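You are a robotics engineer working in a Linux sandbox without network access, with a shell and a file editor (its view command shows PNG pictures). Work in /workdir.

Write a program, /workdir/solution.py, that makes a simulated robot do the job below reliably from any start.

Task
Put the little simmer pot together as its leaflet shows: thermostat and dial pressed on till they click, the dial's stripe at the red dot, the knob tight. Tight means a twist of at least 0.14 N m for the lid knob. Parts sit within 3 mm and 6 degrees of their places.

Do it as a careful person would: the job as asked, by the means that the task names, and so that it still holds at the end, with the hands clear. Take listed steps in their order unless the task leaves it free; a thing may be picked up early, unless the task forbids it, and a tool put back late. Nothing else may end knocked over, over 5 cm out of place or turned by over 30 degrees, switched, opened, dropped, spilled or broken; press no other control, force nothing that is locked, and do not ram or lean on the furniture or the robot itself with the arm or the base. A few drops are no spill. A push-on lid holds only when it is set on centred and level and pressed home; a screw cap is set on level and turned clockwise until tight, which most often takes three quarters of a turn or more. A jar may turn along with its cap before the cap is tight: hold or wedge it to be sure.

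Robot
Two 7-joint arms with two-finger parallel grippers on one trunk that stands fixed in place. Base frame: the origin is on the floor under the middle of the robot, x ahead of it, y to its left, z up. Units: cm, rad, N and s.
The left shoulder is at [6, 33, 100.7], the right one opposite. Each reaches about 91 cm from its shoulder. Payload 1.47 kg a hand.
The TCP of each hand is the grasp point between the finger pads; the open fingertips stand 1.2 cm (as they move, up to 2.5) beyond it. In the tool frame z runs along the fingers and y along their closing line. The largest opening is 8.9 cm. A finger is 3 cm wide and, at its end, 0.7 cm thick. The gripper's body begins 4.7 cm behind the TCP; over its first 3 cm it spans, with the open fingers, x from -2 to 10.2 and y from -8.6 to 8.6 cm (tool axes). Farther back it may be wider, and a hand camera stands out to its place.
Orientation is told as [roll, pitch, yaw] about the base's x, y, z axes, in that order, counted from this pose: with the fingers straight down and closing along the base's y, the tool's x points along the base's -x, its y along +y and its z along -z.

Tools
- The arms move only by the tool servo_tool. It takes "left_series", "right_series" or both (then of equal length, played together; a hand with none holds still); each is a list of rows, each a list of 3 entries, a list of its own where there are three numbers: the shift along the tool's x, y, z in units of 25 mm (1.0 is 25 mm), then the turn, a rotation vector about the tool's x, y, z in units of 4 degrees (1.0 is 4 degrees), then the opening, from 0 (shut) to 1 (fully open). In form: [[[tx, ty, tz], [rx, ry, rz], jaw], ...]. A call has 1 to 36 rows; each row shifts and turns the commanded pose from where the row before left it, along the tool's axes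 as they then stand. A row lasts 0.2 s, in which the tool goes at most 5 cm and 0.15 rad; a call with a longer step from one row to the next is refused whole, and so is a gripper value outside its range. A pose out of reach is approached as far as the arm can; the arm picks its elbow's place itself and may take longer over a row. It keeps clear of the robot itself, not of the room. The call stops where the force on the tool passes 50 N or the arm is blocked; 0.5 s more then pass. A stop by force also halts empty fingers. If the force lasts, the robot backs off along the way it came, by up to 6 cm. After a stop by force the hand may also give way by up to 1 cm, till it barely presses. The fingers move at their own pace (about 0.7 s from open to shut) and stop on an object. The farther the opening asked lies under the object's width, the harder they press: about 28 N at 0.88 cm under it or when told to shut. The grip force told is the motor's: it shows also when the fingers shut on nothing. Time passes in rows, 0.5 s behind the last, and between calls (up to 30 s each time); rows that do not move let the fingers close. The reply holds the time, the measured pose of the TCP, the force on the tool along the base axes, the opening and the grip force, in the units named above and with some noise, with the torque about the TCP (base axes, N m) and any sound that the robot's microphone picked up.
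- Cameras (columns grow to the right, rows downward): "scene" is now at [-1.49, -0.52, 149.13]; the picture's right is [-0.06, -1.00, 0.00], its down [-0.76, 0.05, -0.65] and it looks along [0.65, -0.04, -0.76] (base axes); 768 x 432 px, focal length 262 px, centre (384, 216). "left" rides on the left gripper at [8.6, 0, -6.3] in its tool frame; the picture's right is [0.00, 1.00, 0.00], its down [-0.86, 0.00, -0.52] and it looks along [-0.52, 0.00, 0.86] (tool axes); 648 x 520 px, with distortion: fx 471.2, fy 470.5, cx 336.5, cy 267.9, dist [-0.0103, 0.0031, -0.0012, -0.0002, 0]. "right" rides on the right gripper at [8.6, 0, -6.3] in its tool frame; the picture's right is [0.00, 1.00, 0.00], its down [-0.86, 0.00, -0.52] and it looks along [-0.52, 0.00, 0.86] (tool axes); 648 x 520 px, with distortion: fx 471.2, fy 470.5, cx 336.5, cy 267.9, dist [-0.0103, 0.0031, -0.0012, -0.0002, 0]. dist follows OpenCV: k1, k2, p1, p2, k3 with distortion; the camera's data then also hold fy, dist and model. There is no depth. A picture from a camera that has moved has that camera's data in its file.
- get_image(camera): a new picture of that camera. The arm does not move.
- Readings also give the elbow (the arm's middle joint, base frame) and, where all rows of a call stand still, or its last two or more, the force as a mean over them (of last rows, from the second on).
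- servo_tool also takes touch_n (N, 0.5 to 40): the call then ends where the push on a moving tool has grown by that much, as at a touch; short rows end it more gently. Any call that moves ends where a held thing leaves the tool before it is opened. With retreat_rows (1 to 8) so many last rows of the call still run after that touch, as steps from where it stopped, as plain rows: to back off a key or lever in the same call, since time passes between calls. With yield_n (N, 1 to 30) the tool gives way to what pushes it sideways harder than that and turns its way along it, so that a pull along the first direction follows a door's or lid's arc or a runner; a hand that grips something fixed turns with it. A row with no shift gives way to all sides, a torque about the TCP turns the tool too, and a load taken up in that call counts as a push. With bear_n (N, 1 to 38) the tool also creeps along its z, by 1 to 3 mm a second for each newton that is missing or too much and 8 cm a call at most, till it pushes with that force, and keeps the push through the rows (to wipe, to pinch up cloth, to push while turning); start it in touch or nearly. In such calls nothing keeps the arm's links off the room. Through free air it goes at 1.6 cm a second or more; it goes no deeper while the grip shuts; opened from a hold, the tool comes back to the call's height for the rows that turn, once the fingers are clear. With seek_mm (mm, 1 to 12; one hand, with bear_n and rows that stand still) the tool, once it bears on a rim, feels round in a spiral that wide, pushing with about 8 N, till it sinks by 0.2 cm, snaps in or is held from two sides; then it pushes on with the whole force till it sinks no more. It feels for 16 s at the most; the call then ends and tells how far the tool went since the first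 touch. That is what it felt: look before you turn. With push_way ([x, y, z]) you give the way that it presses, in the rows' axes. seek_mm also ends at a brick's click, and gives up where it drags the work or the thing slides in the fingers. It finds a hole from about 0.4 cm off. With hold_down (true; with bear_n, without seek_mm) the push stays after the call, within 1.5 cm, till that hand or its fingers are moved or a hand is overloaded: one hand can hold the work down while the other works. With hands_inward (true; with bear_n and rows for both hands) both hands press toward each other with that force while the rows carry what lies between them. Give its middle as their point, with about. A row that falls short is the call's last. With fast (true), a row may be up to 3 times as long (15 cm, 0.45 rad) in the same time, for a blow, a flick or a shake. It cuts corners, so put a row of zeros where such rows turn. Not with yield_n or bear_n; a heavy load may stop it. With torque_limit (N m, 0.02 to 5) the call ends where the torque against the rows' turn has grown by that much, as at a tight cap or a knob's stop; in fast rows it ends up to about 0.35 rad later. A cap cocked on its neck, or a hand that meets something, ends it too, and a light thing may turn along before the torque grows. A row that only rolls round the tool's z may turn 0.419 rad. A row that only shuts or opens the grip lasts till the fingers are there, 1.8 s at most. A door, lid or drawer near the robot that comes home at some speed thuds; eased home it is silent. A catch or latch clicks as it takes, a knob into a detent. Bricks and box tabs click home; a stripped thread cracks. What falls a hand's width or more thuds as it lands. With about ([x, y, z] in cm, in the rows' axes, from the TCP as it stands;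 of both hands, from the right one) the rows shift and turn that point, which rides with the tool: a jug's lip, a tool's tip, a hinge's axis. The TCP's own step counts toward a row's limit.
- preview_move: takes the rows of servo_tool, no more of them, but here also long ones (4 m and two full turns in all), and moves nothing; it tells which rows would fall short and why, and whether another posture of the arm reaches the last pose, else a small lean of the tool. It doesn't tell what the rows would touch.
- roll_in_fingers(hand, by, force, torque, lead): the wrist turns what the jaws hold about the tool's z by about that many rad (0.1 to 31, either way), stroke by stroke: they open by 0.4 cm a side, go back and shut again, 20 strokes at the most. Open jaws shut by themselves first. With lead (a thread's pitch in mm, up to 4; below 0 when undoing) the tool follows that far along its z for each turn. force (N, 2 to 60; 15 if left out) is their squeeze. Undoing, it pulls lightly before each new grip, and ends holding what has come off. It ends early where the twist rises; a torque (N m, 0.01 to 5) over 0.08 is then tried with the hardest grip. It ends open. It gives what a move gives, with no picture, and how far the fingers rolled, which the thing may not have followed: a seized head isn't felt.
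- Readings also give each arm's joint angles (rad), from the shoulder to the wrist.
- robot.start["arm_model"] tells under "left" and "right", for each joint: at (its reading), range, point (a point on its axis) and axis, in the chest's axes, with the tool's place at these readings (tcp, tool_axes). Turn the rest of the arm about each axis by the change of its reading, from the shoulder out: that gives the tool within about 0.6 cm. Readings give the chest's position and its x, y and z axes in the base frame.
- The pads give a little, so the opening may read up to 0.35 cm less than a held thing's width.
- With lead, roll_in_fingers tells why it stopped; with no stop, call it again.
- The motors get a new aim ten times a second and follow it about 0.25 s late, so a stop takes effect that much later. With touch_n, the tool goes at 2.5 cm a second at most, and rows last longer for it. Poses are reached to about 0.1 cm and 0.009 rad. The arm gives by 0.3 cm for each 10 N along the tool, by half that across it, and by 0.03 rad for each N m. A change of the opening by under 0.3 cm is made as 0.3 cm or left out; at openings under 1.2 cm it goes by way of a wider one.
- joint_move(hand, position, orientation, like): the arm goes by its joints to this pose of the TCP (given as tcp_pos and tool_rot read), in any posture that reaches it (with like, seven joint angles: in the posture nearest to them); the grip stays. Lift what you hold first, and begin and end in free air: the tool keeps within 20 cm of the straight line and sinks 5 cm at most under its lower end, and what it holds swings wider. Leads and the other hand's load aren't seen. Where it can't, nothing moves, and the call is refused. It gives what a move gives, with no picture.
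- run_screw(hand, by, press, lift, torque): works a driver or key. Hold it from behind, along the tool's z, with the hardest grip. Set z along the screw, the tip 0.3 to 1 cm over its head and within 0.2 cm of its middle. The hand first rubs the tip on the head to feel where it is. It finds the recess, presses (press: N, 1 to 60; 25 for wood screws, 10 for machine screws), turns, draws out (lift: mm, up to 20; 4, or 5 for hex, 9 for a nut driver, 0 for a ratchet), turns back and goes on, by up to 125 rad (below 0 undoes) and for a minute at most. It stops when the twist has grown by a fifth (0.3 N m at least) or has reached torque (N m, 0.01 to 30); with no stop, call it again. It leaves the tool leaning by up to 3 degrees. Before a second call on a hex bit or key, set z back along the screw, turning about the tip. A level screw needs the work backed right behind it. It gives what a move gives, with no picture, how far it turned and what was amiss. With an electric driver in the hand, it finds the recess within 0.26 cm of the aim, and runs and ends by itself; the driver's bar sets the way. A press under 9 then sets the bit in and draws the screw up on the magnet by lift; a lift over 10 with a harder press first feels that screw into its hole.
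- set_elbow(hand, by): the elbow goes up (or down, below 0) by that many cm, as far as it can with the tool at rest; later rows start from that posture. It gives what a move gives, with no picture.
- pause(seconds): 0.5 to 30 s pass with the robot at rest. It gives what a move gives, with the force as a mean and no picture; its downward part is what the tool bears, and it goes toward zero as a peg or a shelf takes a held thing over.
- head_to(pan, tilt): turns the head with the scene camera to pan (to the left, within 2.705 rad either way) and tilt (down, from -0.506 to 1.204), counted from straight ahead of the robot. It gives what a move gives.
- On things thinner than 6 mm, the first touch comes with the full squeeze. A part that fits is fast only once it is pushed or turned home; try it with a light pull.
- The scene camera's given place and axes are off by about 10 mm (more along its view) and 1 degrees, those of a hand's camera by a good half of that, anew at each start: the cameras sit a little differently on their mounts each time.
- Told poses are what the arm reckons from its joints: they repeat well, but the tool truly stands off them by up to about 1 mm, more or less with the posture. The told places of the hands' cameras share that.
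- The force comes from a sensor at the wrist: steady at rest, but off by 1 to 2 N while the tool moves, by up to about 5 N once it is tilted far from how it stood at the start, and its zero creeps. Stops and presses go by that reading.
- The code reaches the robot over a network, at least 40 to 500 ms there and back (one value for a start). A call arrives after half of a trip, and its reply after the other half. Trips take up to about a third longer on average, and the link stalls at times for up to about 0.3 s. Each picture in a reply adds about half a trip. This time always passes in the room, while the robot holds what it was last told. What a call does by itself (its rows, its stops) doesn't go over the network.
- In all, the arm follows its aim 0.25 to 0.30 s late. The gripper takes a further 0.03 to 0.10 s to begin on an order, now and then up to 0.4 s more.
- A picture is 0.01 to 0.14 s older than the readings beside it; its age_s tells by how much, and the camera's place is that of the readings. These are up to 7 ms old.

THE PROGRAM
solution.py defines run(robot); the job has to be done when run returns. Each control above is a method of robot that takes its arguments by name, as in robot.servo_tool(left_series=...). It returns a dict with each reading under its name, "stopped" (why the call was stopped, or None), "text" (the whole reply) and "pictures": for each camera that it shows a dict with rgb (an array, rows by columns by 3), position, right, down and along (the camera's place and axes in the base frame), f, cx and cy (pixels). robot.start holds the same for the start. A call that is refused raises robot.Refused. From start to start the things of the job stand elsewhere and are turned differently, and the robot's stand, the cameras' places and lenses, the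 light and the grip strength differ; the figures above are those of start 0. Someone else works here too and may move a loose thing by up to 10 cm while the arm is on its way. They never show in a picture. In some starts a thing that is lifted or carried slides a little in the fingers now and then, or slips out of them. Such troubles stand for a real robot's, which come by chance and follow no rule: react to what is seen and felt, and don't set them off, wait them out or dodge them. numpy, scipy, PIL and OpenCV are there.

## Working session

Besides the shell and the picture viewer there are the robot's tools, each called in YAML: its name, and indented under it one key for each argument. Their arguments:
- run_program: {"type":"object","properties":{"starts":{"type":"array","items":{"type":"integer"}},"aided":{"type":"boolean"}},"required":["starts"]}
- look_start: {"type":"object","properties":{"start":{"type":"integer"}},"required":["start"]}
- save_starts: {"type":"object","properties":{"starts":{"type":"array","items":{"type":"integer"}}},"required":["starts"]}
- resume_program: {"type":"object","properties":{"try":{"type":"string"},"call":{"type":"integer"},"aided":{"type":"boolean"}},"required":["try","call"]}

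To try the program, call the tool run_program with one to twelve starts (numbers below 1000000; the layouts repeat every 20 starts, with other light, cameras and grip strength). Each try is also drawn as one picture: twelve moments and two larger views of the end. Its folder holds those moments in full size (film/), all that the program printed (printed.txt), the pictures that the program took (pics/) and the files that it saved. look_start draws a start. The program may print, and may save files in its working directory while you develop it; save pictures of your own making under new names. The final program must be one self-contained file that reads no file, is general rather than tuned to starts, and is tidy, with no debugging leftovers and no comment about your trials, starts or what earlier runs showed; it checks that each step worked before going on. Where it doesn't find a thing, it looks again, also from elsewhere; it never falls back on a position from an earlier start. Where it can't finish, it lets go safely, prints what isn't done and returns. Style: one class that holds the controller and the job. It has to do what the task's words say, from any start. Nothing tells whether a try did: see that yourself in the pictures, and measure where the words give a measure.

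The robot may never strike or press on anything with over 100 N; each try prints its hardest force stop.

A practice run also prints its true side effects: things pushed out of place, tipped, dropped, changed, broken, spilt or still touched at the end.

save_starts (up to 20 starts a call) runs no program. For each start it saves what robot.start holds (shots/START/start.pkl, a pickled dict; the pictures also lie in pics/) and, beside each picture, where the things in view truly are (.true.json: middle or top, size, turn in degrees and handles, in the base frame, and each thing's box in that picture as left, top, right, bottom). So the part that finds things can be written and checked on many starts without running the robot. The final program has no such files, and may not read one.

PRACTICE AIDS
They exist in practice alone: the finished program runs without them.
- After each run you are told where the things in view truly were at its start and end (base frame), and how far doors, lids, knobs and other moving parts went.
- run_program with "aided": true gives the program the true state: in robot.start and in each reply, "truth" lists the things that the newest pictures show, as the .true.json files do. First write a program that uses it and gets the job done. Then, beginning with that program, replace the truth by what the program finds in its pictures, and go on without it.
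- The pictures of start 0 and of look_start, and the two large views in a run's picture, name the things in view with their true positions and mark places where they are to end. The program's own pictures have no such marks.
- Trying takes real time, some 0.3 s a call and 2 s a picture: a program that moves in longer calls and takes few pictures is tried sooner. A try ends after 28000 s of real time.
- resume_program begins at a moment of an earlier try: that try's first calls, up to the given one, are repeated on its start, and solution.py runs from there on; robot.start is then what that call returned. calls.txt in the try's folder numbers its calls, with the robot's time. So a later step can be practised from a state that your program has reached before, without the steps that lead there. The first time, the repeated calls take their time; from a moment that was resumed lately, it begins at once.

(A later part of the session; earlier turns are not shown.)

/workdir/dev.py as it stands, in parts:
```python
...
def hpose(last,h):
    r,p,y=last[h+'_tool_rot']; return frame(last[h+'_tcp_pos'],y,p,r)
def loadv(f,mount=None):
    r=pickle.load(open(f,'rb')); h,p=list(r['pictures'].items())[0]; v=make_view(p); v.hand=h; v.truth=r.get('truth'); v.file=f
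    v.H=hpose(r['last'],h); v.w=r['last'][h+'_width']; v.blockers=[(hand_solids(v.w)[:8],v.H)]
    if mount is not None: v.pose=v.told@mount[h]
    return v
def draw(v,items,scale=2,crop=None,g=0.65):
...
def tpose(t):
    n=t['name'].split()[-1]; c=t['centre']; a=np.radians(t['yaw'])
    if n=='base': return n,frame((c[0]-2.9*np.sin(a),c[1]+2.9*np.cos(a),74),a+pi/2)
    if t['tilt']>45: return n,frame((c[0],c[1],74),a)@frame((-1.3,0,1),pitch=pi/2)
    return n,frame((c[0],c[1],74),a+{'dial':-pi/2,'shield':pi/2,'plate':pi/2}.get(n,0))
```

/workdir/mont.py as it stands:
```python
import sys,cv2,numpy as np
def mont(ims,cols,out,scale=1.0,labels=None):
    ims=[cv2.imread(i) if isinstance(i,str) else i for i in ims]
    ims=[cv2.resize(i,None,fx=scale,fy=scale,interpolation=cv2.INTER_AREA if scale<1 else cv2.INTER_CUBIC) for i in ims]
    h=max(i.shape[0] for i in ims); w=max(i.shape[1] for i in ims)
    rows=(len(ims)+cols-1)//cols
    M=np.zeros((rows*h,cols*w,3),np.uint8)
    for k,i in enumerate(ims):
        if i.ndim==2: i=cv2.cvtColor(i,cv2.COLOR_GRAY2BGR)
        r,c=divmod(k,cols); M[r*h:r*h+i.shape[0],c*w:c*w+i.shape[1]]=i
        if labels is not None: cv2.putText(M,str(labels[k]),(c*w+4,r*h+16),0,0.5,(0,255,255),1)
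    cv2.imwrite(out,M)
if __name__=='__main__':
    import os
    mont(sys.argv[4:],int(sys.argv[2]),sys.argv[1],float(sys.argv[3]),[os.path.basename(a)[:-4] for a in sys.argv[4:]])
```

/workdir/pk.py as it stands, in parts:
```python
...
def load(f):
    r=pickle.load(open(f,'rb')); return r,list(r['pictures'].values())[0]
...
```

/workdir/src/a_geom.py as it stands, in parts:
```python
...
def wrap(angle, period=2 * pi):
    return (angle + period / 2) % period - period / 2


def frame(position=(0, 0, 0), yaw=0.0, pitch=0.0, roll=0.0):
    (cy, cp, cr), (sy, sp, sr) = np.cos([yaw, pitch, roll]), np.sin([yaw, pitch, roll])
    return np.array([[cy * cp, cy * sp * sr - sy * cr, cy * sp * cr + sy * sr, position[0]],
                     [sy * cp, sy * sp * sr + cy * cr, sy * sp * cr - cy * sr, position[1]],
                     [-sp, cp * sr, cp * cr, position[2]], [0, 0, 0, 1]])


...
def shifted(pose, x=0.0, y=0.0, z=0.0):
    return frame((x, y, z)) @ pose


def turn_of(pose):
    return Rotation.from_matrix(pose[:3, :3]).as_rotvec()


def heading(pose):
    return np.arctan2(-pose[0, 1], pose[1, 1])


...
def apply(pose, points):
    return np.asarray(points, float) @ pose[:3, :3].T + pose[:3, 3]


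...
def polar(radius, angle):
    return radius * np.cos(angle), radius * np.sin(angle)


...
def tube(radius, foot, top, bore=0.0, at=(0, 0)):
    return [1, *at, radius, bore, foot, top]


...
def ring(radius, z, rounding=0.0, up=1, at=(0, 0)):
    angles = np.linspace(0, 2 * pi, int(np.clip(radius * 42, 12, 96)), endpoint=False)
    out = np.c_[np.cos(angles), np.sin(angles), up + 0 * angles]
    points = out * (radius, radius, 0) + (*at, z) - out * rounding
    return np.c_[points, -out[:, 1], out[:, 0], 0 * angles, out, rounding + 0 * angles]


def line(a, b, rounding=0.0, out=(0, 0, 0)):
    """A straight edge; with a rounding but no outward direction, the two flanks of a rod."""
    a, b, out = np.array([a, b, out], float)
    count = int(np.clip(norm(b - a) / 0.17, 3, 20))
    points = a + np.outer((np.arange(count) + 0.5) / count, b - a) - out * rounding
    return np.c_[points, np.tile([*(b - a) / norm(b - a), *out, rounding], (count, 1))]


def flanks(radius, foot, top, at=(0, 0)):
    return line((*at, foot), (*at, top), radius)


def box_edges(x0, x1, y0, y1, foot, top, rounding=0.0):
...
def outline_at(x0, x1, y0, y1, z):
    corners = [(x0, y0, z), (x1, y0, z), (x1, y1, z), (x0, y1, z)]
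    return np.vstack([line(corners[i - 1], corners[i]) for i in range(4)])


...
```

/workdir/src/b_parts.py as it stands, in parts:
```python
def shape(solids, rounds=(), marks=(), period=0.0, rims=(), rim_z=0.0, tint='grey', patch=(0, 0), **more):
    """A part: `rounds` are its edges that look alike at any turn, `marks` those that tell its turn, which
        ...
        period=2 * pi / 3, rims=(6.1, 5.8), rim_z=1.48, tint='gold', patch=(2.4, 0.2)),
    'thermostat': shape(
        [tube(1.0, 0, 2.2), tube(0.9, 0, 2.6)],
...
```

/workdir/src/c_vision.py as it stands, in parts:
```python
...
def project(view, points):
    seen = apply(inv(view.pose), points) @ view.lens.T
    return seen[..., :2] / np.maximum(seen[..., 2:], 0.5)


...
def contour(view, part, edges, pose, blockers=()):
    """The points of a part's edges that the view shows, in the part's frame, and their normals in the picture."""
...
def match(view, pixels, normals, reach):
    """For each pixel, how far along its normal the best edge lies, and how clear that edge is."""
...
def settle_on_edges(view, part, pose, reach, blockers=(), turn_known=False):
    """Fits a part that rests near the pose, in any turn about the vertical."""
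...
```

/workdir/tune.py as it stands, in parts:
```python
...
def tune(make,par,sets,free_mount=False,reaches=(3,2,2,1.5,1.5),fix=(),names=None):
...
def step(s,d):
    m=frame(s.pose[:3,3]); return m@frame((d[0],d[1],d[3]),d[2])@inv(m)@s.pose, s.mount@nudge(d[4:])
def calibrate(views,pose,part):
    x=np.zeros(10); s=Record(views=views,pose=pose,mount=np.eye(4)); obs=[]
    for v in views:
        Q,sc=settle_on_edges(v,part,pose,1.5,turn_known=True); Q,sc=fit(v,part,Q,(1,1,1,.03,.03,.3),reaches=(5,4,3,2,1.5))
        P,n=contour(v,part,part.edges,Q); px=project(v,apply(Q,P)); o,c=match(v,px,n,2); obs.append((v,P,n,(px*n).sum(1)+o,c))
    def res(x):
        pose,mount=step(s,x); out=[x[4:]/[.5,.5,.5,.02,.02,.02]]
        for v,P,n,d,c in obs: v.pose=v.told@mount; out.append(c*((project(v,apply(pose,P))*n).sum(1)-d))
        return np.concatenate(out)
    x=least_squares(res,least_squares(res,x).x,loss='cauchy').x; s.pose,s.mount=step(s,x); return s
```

View /workdir/v/a.png

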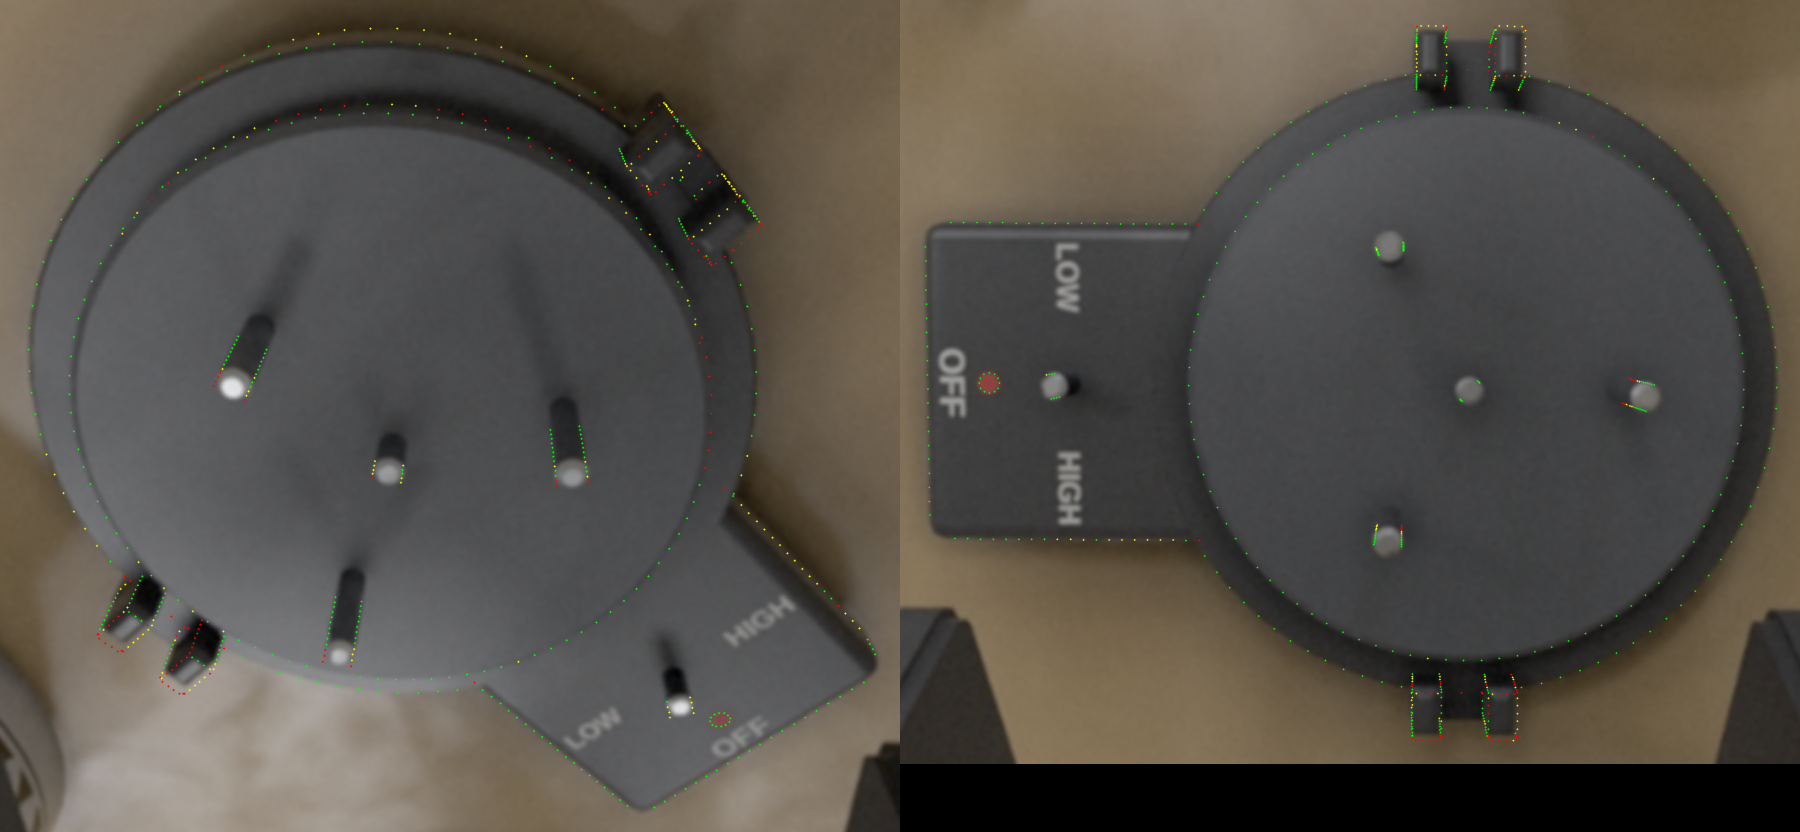

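```bash
cd /workdir; python3 - <<'E'
s=open('tune.py').read()
i=s.index('def calibrate')
s=s[:i]+'''def calibrate(views,pose,part):
    x=np.zeros(10); s=Record(views=views,pose=pose,mount=np.eye(4)); Qs=[]
    for v in views:
        c=[]
        for dz in(-0.7,0,0.7):
            Q,sc=settle_on_edges(v,part,shifted(pose,z=dz),1.8,turn_known=True); c.append(fit(v,part,Q,(1,1,1,.02,.02,.3),reaches=(4,3,2,1.5)))
        Qs.append(max(c,key=lambda a:a[1])[0])
    for reach in(2,4,2):
        obs=[]
        for v,Q in zip(views,Qs):
            P,n=contour(v,part,part.edges,Q); px=project(v,apply(Q,P)); o,c=match(v,px,n,reach); obs.append((v,P,n,(px*n).sum(1)+o,c))
        def res(x):
            pose,mount=step(s,x); out=[x[4:]/[.5,.5,.5,.02,.02,.02]]
            for v,P,n,d,c in obs: v.pose=v.told@mount; out.append(c*((project(v,apply(pose,P))*n).sum(1)-d))
            return np.concatenate(out)
        x=least_squares(res,least_squares(res,x,loss='soft_l1').x,loss='cauchy').x; res(x); Qs=[step(s,x)[0]]*len(views)
    s.pose,s.mount=step(s,x); return s
'''
open('tune.py','w').write(s)
E
cat > t2.py <<'E'
from tune import *
def base(p):
    pins=[(polar(p.rp,k*2*pi/3),2.85,p.zp) for k in range(3)]+[((0,0),2.85,p.zc),((p.xd,0),2.1,p.zd)]
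    pe=box_edges(p.x0, -6, -p.y, p.y, 0, p.hp, p.fil)
    return shape([tube(p.r, 0, p.h), tube(p.r2, 0, p.h2),tube(p.r3, 0, p.h3), box(p.x0, -6, -p.y, p.y, 0, p.hp)]+[tube(p.pin, foot, top, at=at) for at, foot, top in pins]
        + [box(i * .5, i * 1.25, j * 7.2, j * 8.35, 0, 3.4) for i in (-1, 1) for j in (-1, 1)],
        rounds=[ring(p.r, p.h), ring(p.r2, p.h2), ring(p.r3, p.h3)],
        marks=[pe[pe[:,8]>=0], ring(p.rr, p.zr, at=(p.xr, 0))]+ [flanks(p.pin, foot + 0.3, top, at) for at, foot, top in pins]+[ring(p.rt,top,at=at) for at,foot,top in pins],period=2*pi)
par=dict(r=7.68,h=2.03,r2=6.63,h2=2.72,r3=6.42,h3=2.93,x0=-13.35,y=3.95,hp=2.08,fil=0.4,rr=0.25,zr=2.13,xr=-11.65,xd=-9.7,rp=3.6,pin=0.285,rt=0.29,zp=5.42,zc=3.98,zd=3.1)
sets=[]
for d in sorted(glob.glob('runs/009*'))+['runs/007_start18','runs/005_start7']:
    for h in('left','right'):
        fs=sorted(glob.glob(f'{d}/*{h}_cal.pkl')+glob.glob(f'{d}/*{h}_base.pkl'))
        if 'start33' in d: continue
        vs=[loadv(f) for f in fs]; P=[tpose(t)[1] for t in vs[0].truth if 'base' in t['name']][0]
        for v in vs: v.tints=None
        s=calibrate(vs,P,base(Record(**par))); s.true=P; s.name=(d,h); sets.append(s)
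part=tune(base,par,sets,True,fix=('h',))
for s in sets: print(s.name,(s.pose-s.true)[:3,3],'%.1f'%np.degrees(heading(s.pose)-heading(s.true)),s.mount[:3,3],np.degrees(turn_of(s.mount)))
pickle.dump({s.name:(s.mount,s.pose) for s in sets},open('mounts.pkl','wb'))
SHAPES['base']=part; s=sets[-1]
mont([draw(s.views[i],[('base',s.pose)],3,700) for i in(9,13)],2,'v/a.png')
E
python3 t2.py
```

```text
r=7.718(+0.04) r2=6.644(+0.01) h2=2.757(+0.04) r3=6.448(+0.03) h3=3.007(+0.08) x0=-13.394(-0.04) y=3.969(+0.02) hp=2.124(+0.04) fil=0.474(+0.07) rr=0.249(-0.00) zr=2.189(+0.06) xr=-11.668(-0.02) xd=-9.722(-0.02) rp=3.608(+0.01) pin=0.288(+0.00) rt=0.288(-0.00) zp=5.455(+0.03) zc=4.012(+0.03) zd=3.106(+0.01) | med 0.29 score 0.69
('runs/009_start20', 'left') [-0.03  0.2   0.07] 1.0 [ 0.29 -0.2   0.44] [ 0.15 -0.37  0.38]
('runs/009_start20', 'right') [-0.07 -0.09  0.04] 0.6 [-0.01  0.04  0.05] [ 0.77 -0.33 -0.19]
('runs/009_start28', 'left') [-0.06  0.02  0.01] 0.4 [0.37 0.16 0.16] [ 0.19  0.19 -0.1 ]
('runs/009_start28', 'right') [ 0.01 -0.01  0.04] 0.4 [-0.2  -0.12  0.12] [ 0.27 -0.72 -0.72]
('runs/009_start31', 'left') [0.03 0.08 0.02] -0.1 [ 0.48 -0.18  0.16] [-0.76  0.07  0.05]
('runs/009_start31', 'right') [-0.05 -0.01  0.05] -0.0 [ 0.43  0.65 -0.44] [ 0.72  0.11 -0.3 ]
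('runs/009_start35', 'left') [ 0.12 -0.02 -0.01] 1.0 [-0.68 -0.25  1.15] [ 0.44  0.48 -1.24]
('runs/009_start35', 'right') [-0.07 -0.15 -0.02] -0.1 [0.11 0.29 0.53] [-0.02  0.5   0.08]
('runs/009_start36', 'left') [ 0.   -0.15  0.11] -0.1 [ 0.21  0.28 -0.71] [ 0.11 -0.1  -0.15]
('runs/009_start36', 'right') [-0.18 -0.02  0.06] 0.6 [-0.22  0.01 -0.66] [-0.17 -0.18 -0.55]
('runs/007_start18', 'left') [-0.03 -0.04 -0.01] 0.1 [-0.31  0.28  0.4 ] [-0.12 -0.15 -0.81]
('runs/007_start18', 'right') [-0.03  0.11 -0.04] 0.0 [ 0.22 -0.37  0.28] [-0.02 -0.43 -0.63]
('runs/005_start7', 'left') [-0.03 -0.09 -0.02] -0.1 [-0.28 -0.61 -0.09] [ 0.21 -0.15  0.24]
('runs/005_start7', 'right') [ 0.06  0.05 -0.03] -0.4 [ 0.57 -0.42 -0.69] [-0.02 -0.2  -0.18]
```

View /workdir/v/a.png

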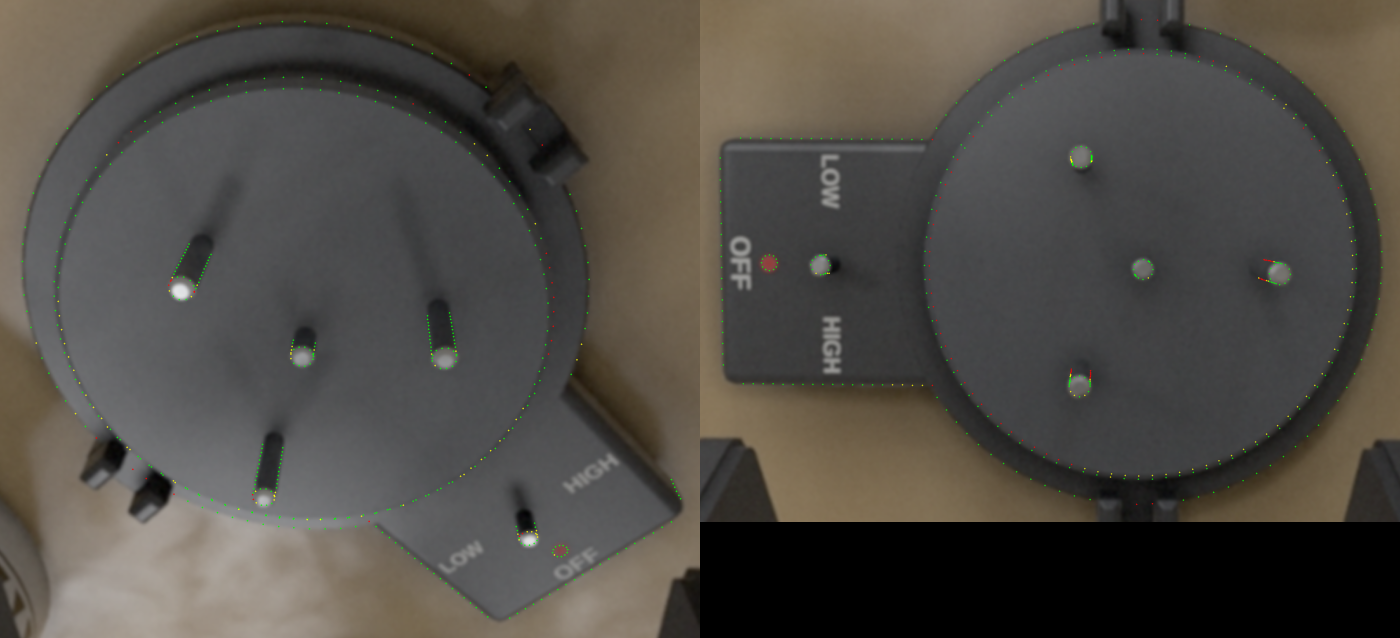

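```bash
cd /workdir; cat > t3.py <<'E'
from tune import *
M=pickle.load(open('mounts.pkl','rb'))
def up(e): return e[e[:,8]>=0]
D={}
D['dial']=(lambda p:shape([tube(p.r,0,p.h2),tube(p.r2,0,p.h)],rounds=[ring(p.r,p.h2),ring(p.r2,p.h),ring(p.r0,p.z0),flanks(p.r,0.1,p.h2)],marks=[outline_at(p.s0,p.s1,-p.w,p.w,p.hs)[:]]+[line((p.s1,y,0.4),(p.s1,y,1.7)) for y in(-p.w,p.w)],period=2*pi),dict(r=1.38,h=1.8,r2=1.24,h2=1.64,r0=1.38,z0=0.0,s0=0.0,s1=1.39,w=0.175,hs=1.83))
for n,par in(('shield',dict(r=6.1,ri=5.8,h=1.48,f=0.18,c=1.1,o=0.37,rp=3.6,z0=0.)),('plate',dict(r=5.6,ri=5.3,h=2.1,f=0.7,c=1.12,o=0.37,rp=3.6,z0=0.))):
    D[n]=(lambda p:shape([tube(p.r,0,p.h,p.ri),tube(p.r,0,p.f,p.c)],rounds=[ring(p.r,p.h),ring(p.ri,p.h),ring(p.r,p.z0),ring(p.ri,p.f),ring(p.c,p.f)],marks=[ring(p.o,p.f,at=polar(p.rp,k*2*pi/3)) for k in range(3)],period=2*pi/3),par)
D['thermostat']=(lambda p:shape([tube(p.r,0,p.h2),tube(p.r2,0,p.h)],rounds=[ring(p.r,0),ring(p.r,p.h2),ring(p.r2,p.h),flanks(p.r,0,p.h2)]),dict(r=1.,r2=0.9,h2=2.2,h=2.6))
D['spacer']=(lambda p:shape([tube(p.r,0,p.h,p.ri)],rounds=[ring(p.r,p.h),ring(p.ri,p.h),ring(p.r,p.z0),flanks(p.r,0,p.h)]),dict(r=.8,ri=.36,h=1.8,z0=0.))
def shell(p):
    B=((6.8,p.l1,p.lw,p.l0,p.lz),(p.t0,p.t1,p.tw,p.lz,p.tz),(6.9,p.g1,p.gw,0,p.gz))
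    return shape([tube(p.r,0,p.h,p.ri)]+[box(i*a,i*b,-w,w,f,t) for i in(-1,1) for a,b,w,f,t in B],rounds=[ring(p.r,p.h),ring(p.ri,p.h),ring(p.r,p.z0),ring(p.ri,p.z1),flanks(p.r,0,p.h)],marks=[box_edges(i*a,i*b,-w,w,f,t) for i in(-1,1) for a,b,w,f,t in B],period=pi)
D['shell']=(shell,dict(r=7.,ri=6.7,h=10.25,z0=0.,z1=0.,l1=8.55,lw=1.6,l0=7.1,lz=7.5,t0=7.7,t1=8.,tw=1.2,tz=9.35,g1=8.2,gw=.4,gz=1.2))
D['handle']=(lambda p:shape([box(p.x0,-0.45,-p.w,p.w,0,p.h),box(p.b0,p.b1,-p.bw,p.bw,0,p.bh)],marks=[box_edges(p.x0,p.x1,-p.w,p.w,0,p.h),box_edges(p.b0,p.b1,-p.bw,p.bw,p.bz,p.bh,p.f),outline_at(p.s0,p.s1,-p.sw,p.sw,p.h)],period=2*pi),dict(x0=-1.83,x1=-.55,w=1.65,h=1.9,b0=-.48,b1=1.8,bw=2.05,bh=2.,bz=0.,f=.35,s0=-1.46,s1=-.96,sw=1.27))
D['crock']=(lambda p:shape([tube(p.r,p.h0,p.h,5.8),tube(6.0,4,7.7,5.5),tube(5,0,4)],rounds=[ring(p.r,p.h),ring(p.ri,p.hi),ring(p.rc,p.hc)]),dict(r=7.38,h=7.75,h0=7.3,ri=5.6,hi=7.8,rc=5.86,hc=8.0))
D['lid']=(lambda p:shape([tube(p.r,.6,p.h,p.ri),tube(p.b,2.4,p.hb),tube(.3,3.6,4.8)],rounds=[ring(p.r,p.h),ring(p.ri,p.hi),ring(p.b,p.hb)]),dict(r=6.4,h=.85,ri=5.16,hi=.85,b=1.1,hb=3.6))
D['knob']=(lambda p:shape([tube(p.r,p.h0,p.h1),tube(p.r2,p.h0,p.h),tube(p.s,0,p.h0)],rounds=[ring(p.r,p.h1),ring(p.r2,p.h),ring(p.r,p.h0),ring(p.s,0),flanks(p.r,p.h0,p.h1),flanks(p.s,0,p.h0)]),dict(r=1.6,r2=1.4,h0=1.4,h1=2.46,h=2.68,s=1.05))
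ims=[];lab=[]
for n in sys.argv[1:]:
    make,par=D[n]; part=make(Record(**par)); sets=[]; tag=n[:6]
    for d in sorted(glob.glob('runs/009*'))+['runs/004_start7','runs/005_start7']:
        for h in('left','right'):
            fs=sorted(glob.glob(f'{d}/*{h}_{tag}*.pkl')); key=(d.replace('004','005'),h)
            if not fs or key not in M or key==('runs/009_start35','left'): continue
            m,B=M[key]; vs=[loadv(f,{h:m}) for f in fs]; T=[tpose(t)[1] for t in vs[0].truth if n in t['name']]
            if not T: continue
            P=min(T,key=lambda P:norm(project(vs[0],P[:3,3])-(324,260))); P=shifted(P,z=B[2,3]-74)
            Q,sc=settle_on_edges(vs[0],part,P,0.5,turn_known=True); sets.append(Record(views=vs,pose=Q,mount=m,true=P))
    print(n,len(sets),sum(len(s.views) for s in sets)); SHAPES[n]=tune(make,par,sets,fix=('x0',))
    print('   ',[(s.pose-s.true)[:2,3].round(2).tolist()+[round(np.degrees(wrap(heading(s.pose)-heading(s.true))),1)] for s in sets])
    for s,i in((sets[0],0),(sets[-1],1),(sets[-1],-1)): ims.append(draw(s.views[i],[(n,s.pose)],6 if part.radius<3 else 3,370)); lab.append(n)
mont(ims,5,'v/a.png',1,lab)
E
python3 t3.py dial shield plate thermostat spacer | sed 's/np.float64//g'; cp v/a.png v/b.png; python3 t3.py shell handle crock lid knob| sed 's/np.float64//g'
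```

```text
Traceback (most recent call last):
  File "/workdir/t3.py", line 25, in <module>
    m,B=M[key]; vs=[loadv(f,{h:m}) for f in fs]; T=[tpose(t)[1] for t in vs[0].truth if n in t['name']]
                    ~~~~~^^^^^^^^^
  File "/workdir/dev.py", line 9, in loadv
    v.H=hpose(r['last'],h); v.w=r['last'][h+'_width']; v.blockers=[(hand_solids(v.w)[:8],v.H)]
              ~^^^^^^^^
KeyError: 'last'
Traceback (most recent call last):
  File "/workdir/t3.py", line 25, in <module>
    m,B=M[key]; vs=[loadv(f,{h:m}) for f in fs]; T=[tpose(t)[1] for t in vs[0].truth if n in t['name']]
                    ~~~~~^^^^^^^^^
  File "/workdir/dev.py", line 9, in loadv
    v.H=hpose(r['last'],h); v.w=r['last'][h+'_width']; v.blockers=[(hand_solids(v.w)[:8],v.H)]
              ~^^^^^^^^
KeyError: 'last'
```

View /workdir/v/b.png

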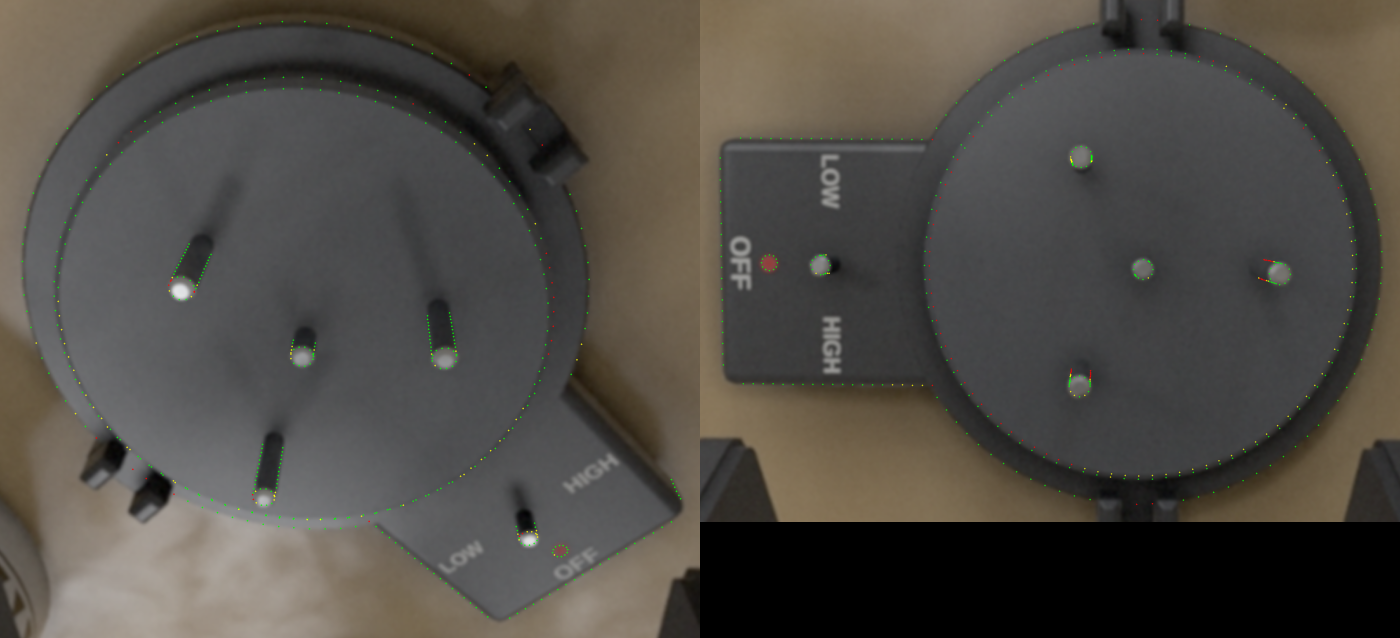

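View /workdir/v/a.png

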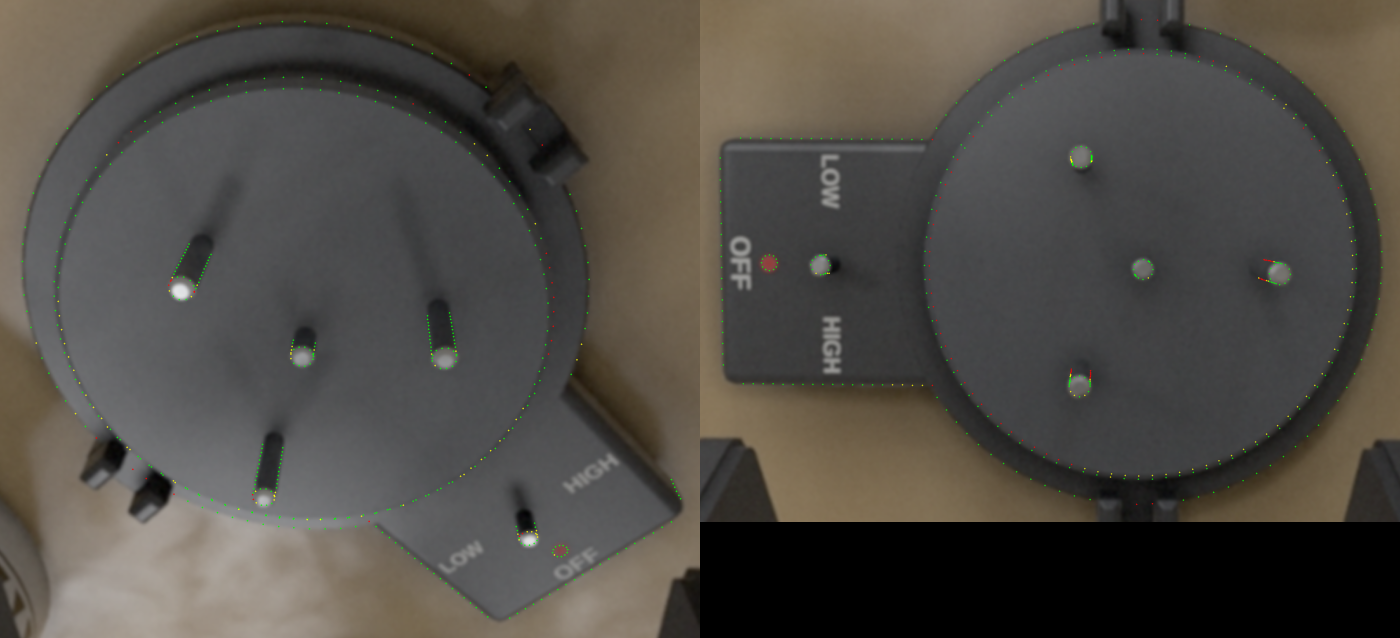

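```bash
cd /workdir; python3 - <<'E'
s=open('dev.py').read()
s=s.replace("""    v.H=hpose(r['last'],h); v.w=r['last'][h+'_width'];""","""    if 'last' in r: v.H=hpose(r['last'],h); v.w=r['last'][h+'_width']
    else:
        C=frame((-8.62,0,6.27)); C[:3,:3]=np.array([[0,1,0],[0.856,0,0.517],[0.517,0,-0.856]]).T; v.H=v.told@inv(C); v.w=8.87
    pass;""")
open('dev.py','w').write(s)
E
rm v/a.png v/b.png; python3 t3.py dial shield plate thermostat spacer | sed 's/np.float64//g'; mv v/a.png v/b.png; python3 t3.py shell handle crock lid knob| sed 's/np.float64//g'
```

```text
dial 7 10
r=1.410(+0.03) h=1.780(-0.02) r2=1.273(+0.03) h2=1.494(-0.15) r0=1.402(+0.02) z0=-0.053(-0.05) s0=0.095(+0.09) s1=1.466(+0.08) w=0.190(+0.02) hs=1.778(-0.05) | med 0.28 score 0.65
    [[-0.08, -0.07, (-0.3)], [-0.02, 0.01, (-0.3)], [-0.01, -0.06, (-0.6)], [-0.06, -0.14, (-1.3)], [-0.11, 0.03, (1.3)], [0.0, 0.0, (0.0)], [0.01, -0.01, (0.8)]]
shield 4 5
r=6.134(+0.03) ri=5.813(+0.01) h=1.400(-0.08) f=0.108(-0.07) c=1.104(+0.00) o=0.380(+0.01) rp=3.612(+0.01) z0=0.012(+0.01) | med 0.23 score 0.68
    [[-0.14, 0.19, (-0.2)], [0.05, 0.11, (0.3)], [0.01, -0.12, (-0.7)], [-0.02, -0.09, (0.8)]]
plate 5 6
r=5.600(+0.00) ri=5.308(+0.01) h=2.096(-0.00) f=0.682(-0.02) c=1.140(+0.02) o=0.374(+0.00) rp=3.602(+0.00) z0=0.050(+0.05) | med 0.29 score 0.72
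    [[-0.01, 0.14, (0.7)], [-0.09, -0.01, (0.6)], [0.14, 0.06, (0.1)], [0.11, -0.12, (0.1)], [-0.0, -0.13, (-0.0)]]
thermostat 5 8
r=0.983(-0.02) r2=0.890(-0.01) h2=2.198(-0.00) h=2.580(-0.02) | med 0.28 score 0.68
    [[-0.06, 0.06, (0.4)], [-0.05, 0.04, (-3.2)], [0.07, 0.11, (-0.3)], [0.06, -0.2, (0.2)], [-0.05, -0.22, (1.2)]]
spacer 8 9
r=0.806(+0.01) ri=0.338(-0.02) h=1.781(-0.02) z0=0.012(+0.01) | med 0.15 score 0.77
    [[0.01, 0.14, (-0.1)], [-0.18, 0.08, (0.9)], [0.09, 0.04, (-0.9)], [-0.03, 0.02, (-0.8)], [-0.01, -0.22, (-0.4)], [0.08, -0.12, (-0.0)], [-0.22, 0.06, (0.6)], [-0.11, -0.15, (1.3)]]
shell 5 8
r=7.007(+0.01) ri=6.672(-0.03) h=10.280(+0.03) z0=0.204(+0.20) z1=0.201(+0.20) l1=8.542(-0.01) lw=1.576(-0.02) l0=7.683(+0.58) lz=7.687(+0.19) t0=7.680(-0.02) t1=7.991(-0.01) tw=1.177(-0.02) tz=9.454(+0.10) g1=8.140(-0.06) gw=0.451(+0.05) gz=1.070(-0.13) | med 0.35 score 0.65
    [[0.07, 0.13, (1.1)], [-0.08, 0.02, (0.5)], [0.04, 0.02, (-0.0)], [0.02, -0.14, (-0.3)], [-0.04, -0.13, (0.4)]]
handle 8 16
x1=-0.569(-0.02) w=1.676(+0.03) h=1.976(+0.08) b0=-0.517(-0.04) b1=1.779(-0.02) bw=2.074(+0.02) bh=2.003(+0.00) bz=-0.051(-0.05) f=0.534(+0.18) s0=-1.418(+0.04) s1=-0.979(-0.02) sw=1.235(-0.04) | med 0.29 score 0.61
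    [[-0.02, -0.03, (0.0)], [-0.08, -0.05, (-0.0)], [-0.06, -0.02, (-0.2)], [-0.08, -0.05, (0.4)], [-0.06, -0.1, (0.3)], [-0.18, 0.0, (0.7)], [0.0, 0.0, (0.0)], [0.03, -0.38, (-0.1)]]
crock 7 12
r=7.391(+0.01) h=7.767(+0.02) h0=7.300(+0.00) ri=5.631(+0.03) hi=7.990(+0.19) rc=5.888(+0.03) hc=8.182(+0.18) | med 0.29 score 0.76
    [[-0.03, -0.04, (-0.6)], [0.05, 0.01, (-6.1)], [-0.05, 0.01, (-3.9)], [0.05, -0.15, (-6.4)], [-0.2, 0.02, (-6.9)], [-0.05, 0.12, (5.3)], [0.01, 0.08, (-3.6)]]
lid 7 12
r=6.423(+0.02) h=0.941(+0.09) ri=5.195(+0.03) hi=0.753(-0.10) b=1.103(+0.00) hb=3.672(+0.07) | med 0.15 score 0.85
    [[-0.03, -0.01, (-0.1)], [0.05, 0.01, (-6.4)], [0.0, 0.04, (-0.6)], [-0.06, -0.15, (-2.5)], [-0.24, 0.01, (-3.9)], [-0.34, -0.28, (-0.0)], [0.04, -0.02, (-1.0)]]
knob 7 11
r=1.597(-0.00) r2=1.399(-0.00) h0=1.491(+0.09) h1=2.468(+0.01) h=2.696(+0.02) s=1.049(-0.00) | med 0.16 score 0.71
    [[-0.0, -0.09, (0.2)], [-0.05, 0.07, (-2.3)], [-0.05, 0.01, (0.8)], [-0.04, -0.12, (-0.8)], [-0.12, -0.01, (1.3)], [0.0, 0.0, (0.0)], [0.08, 0.08, (-1.9)]]
```

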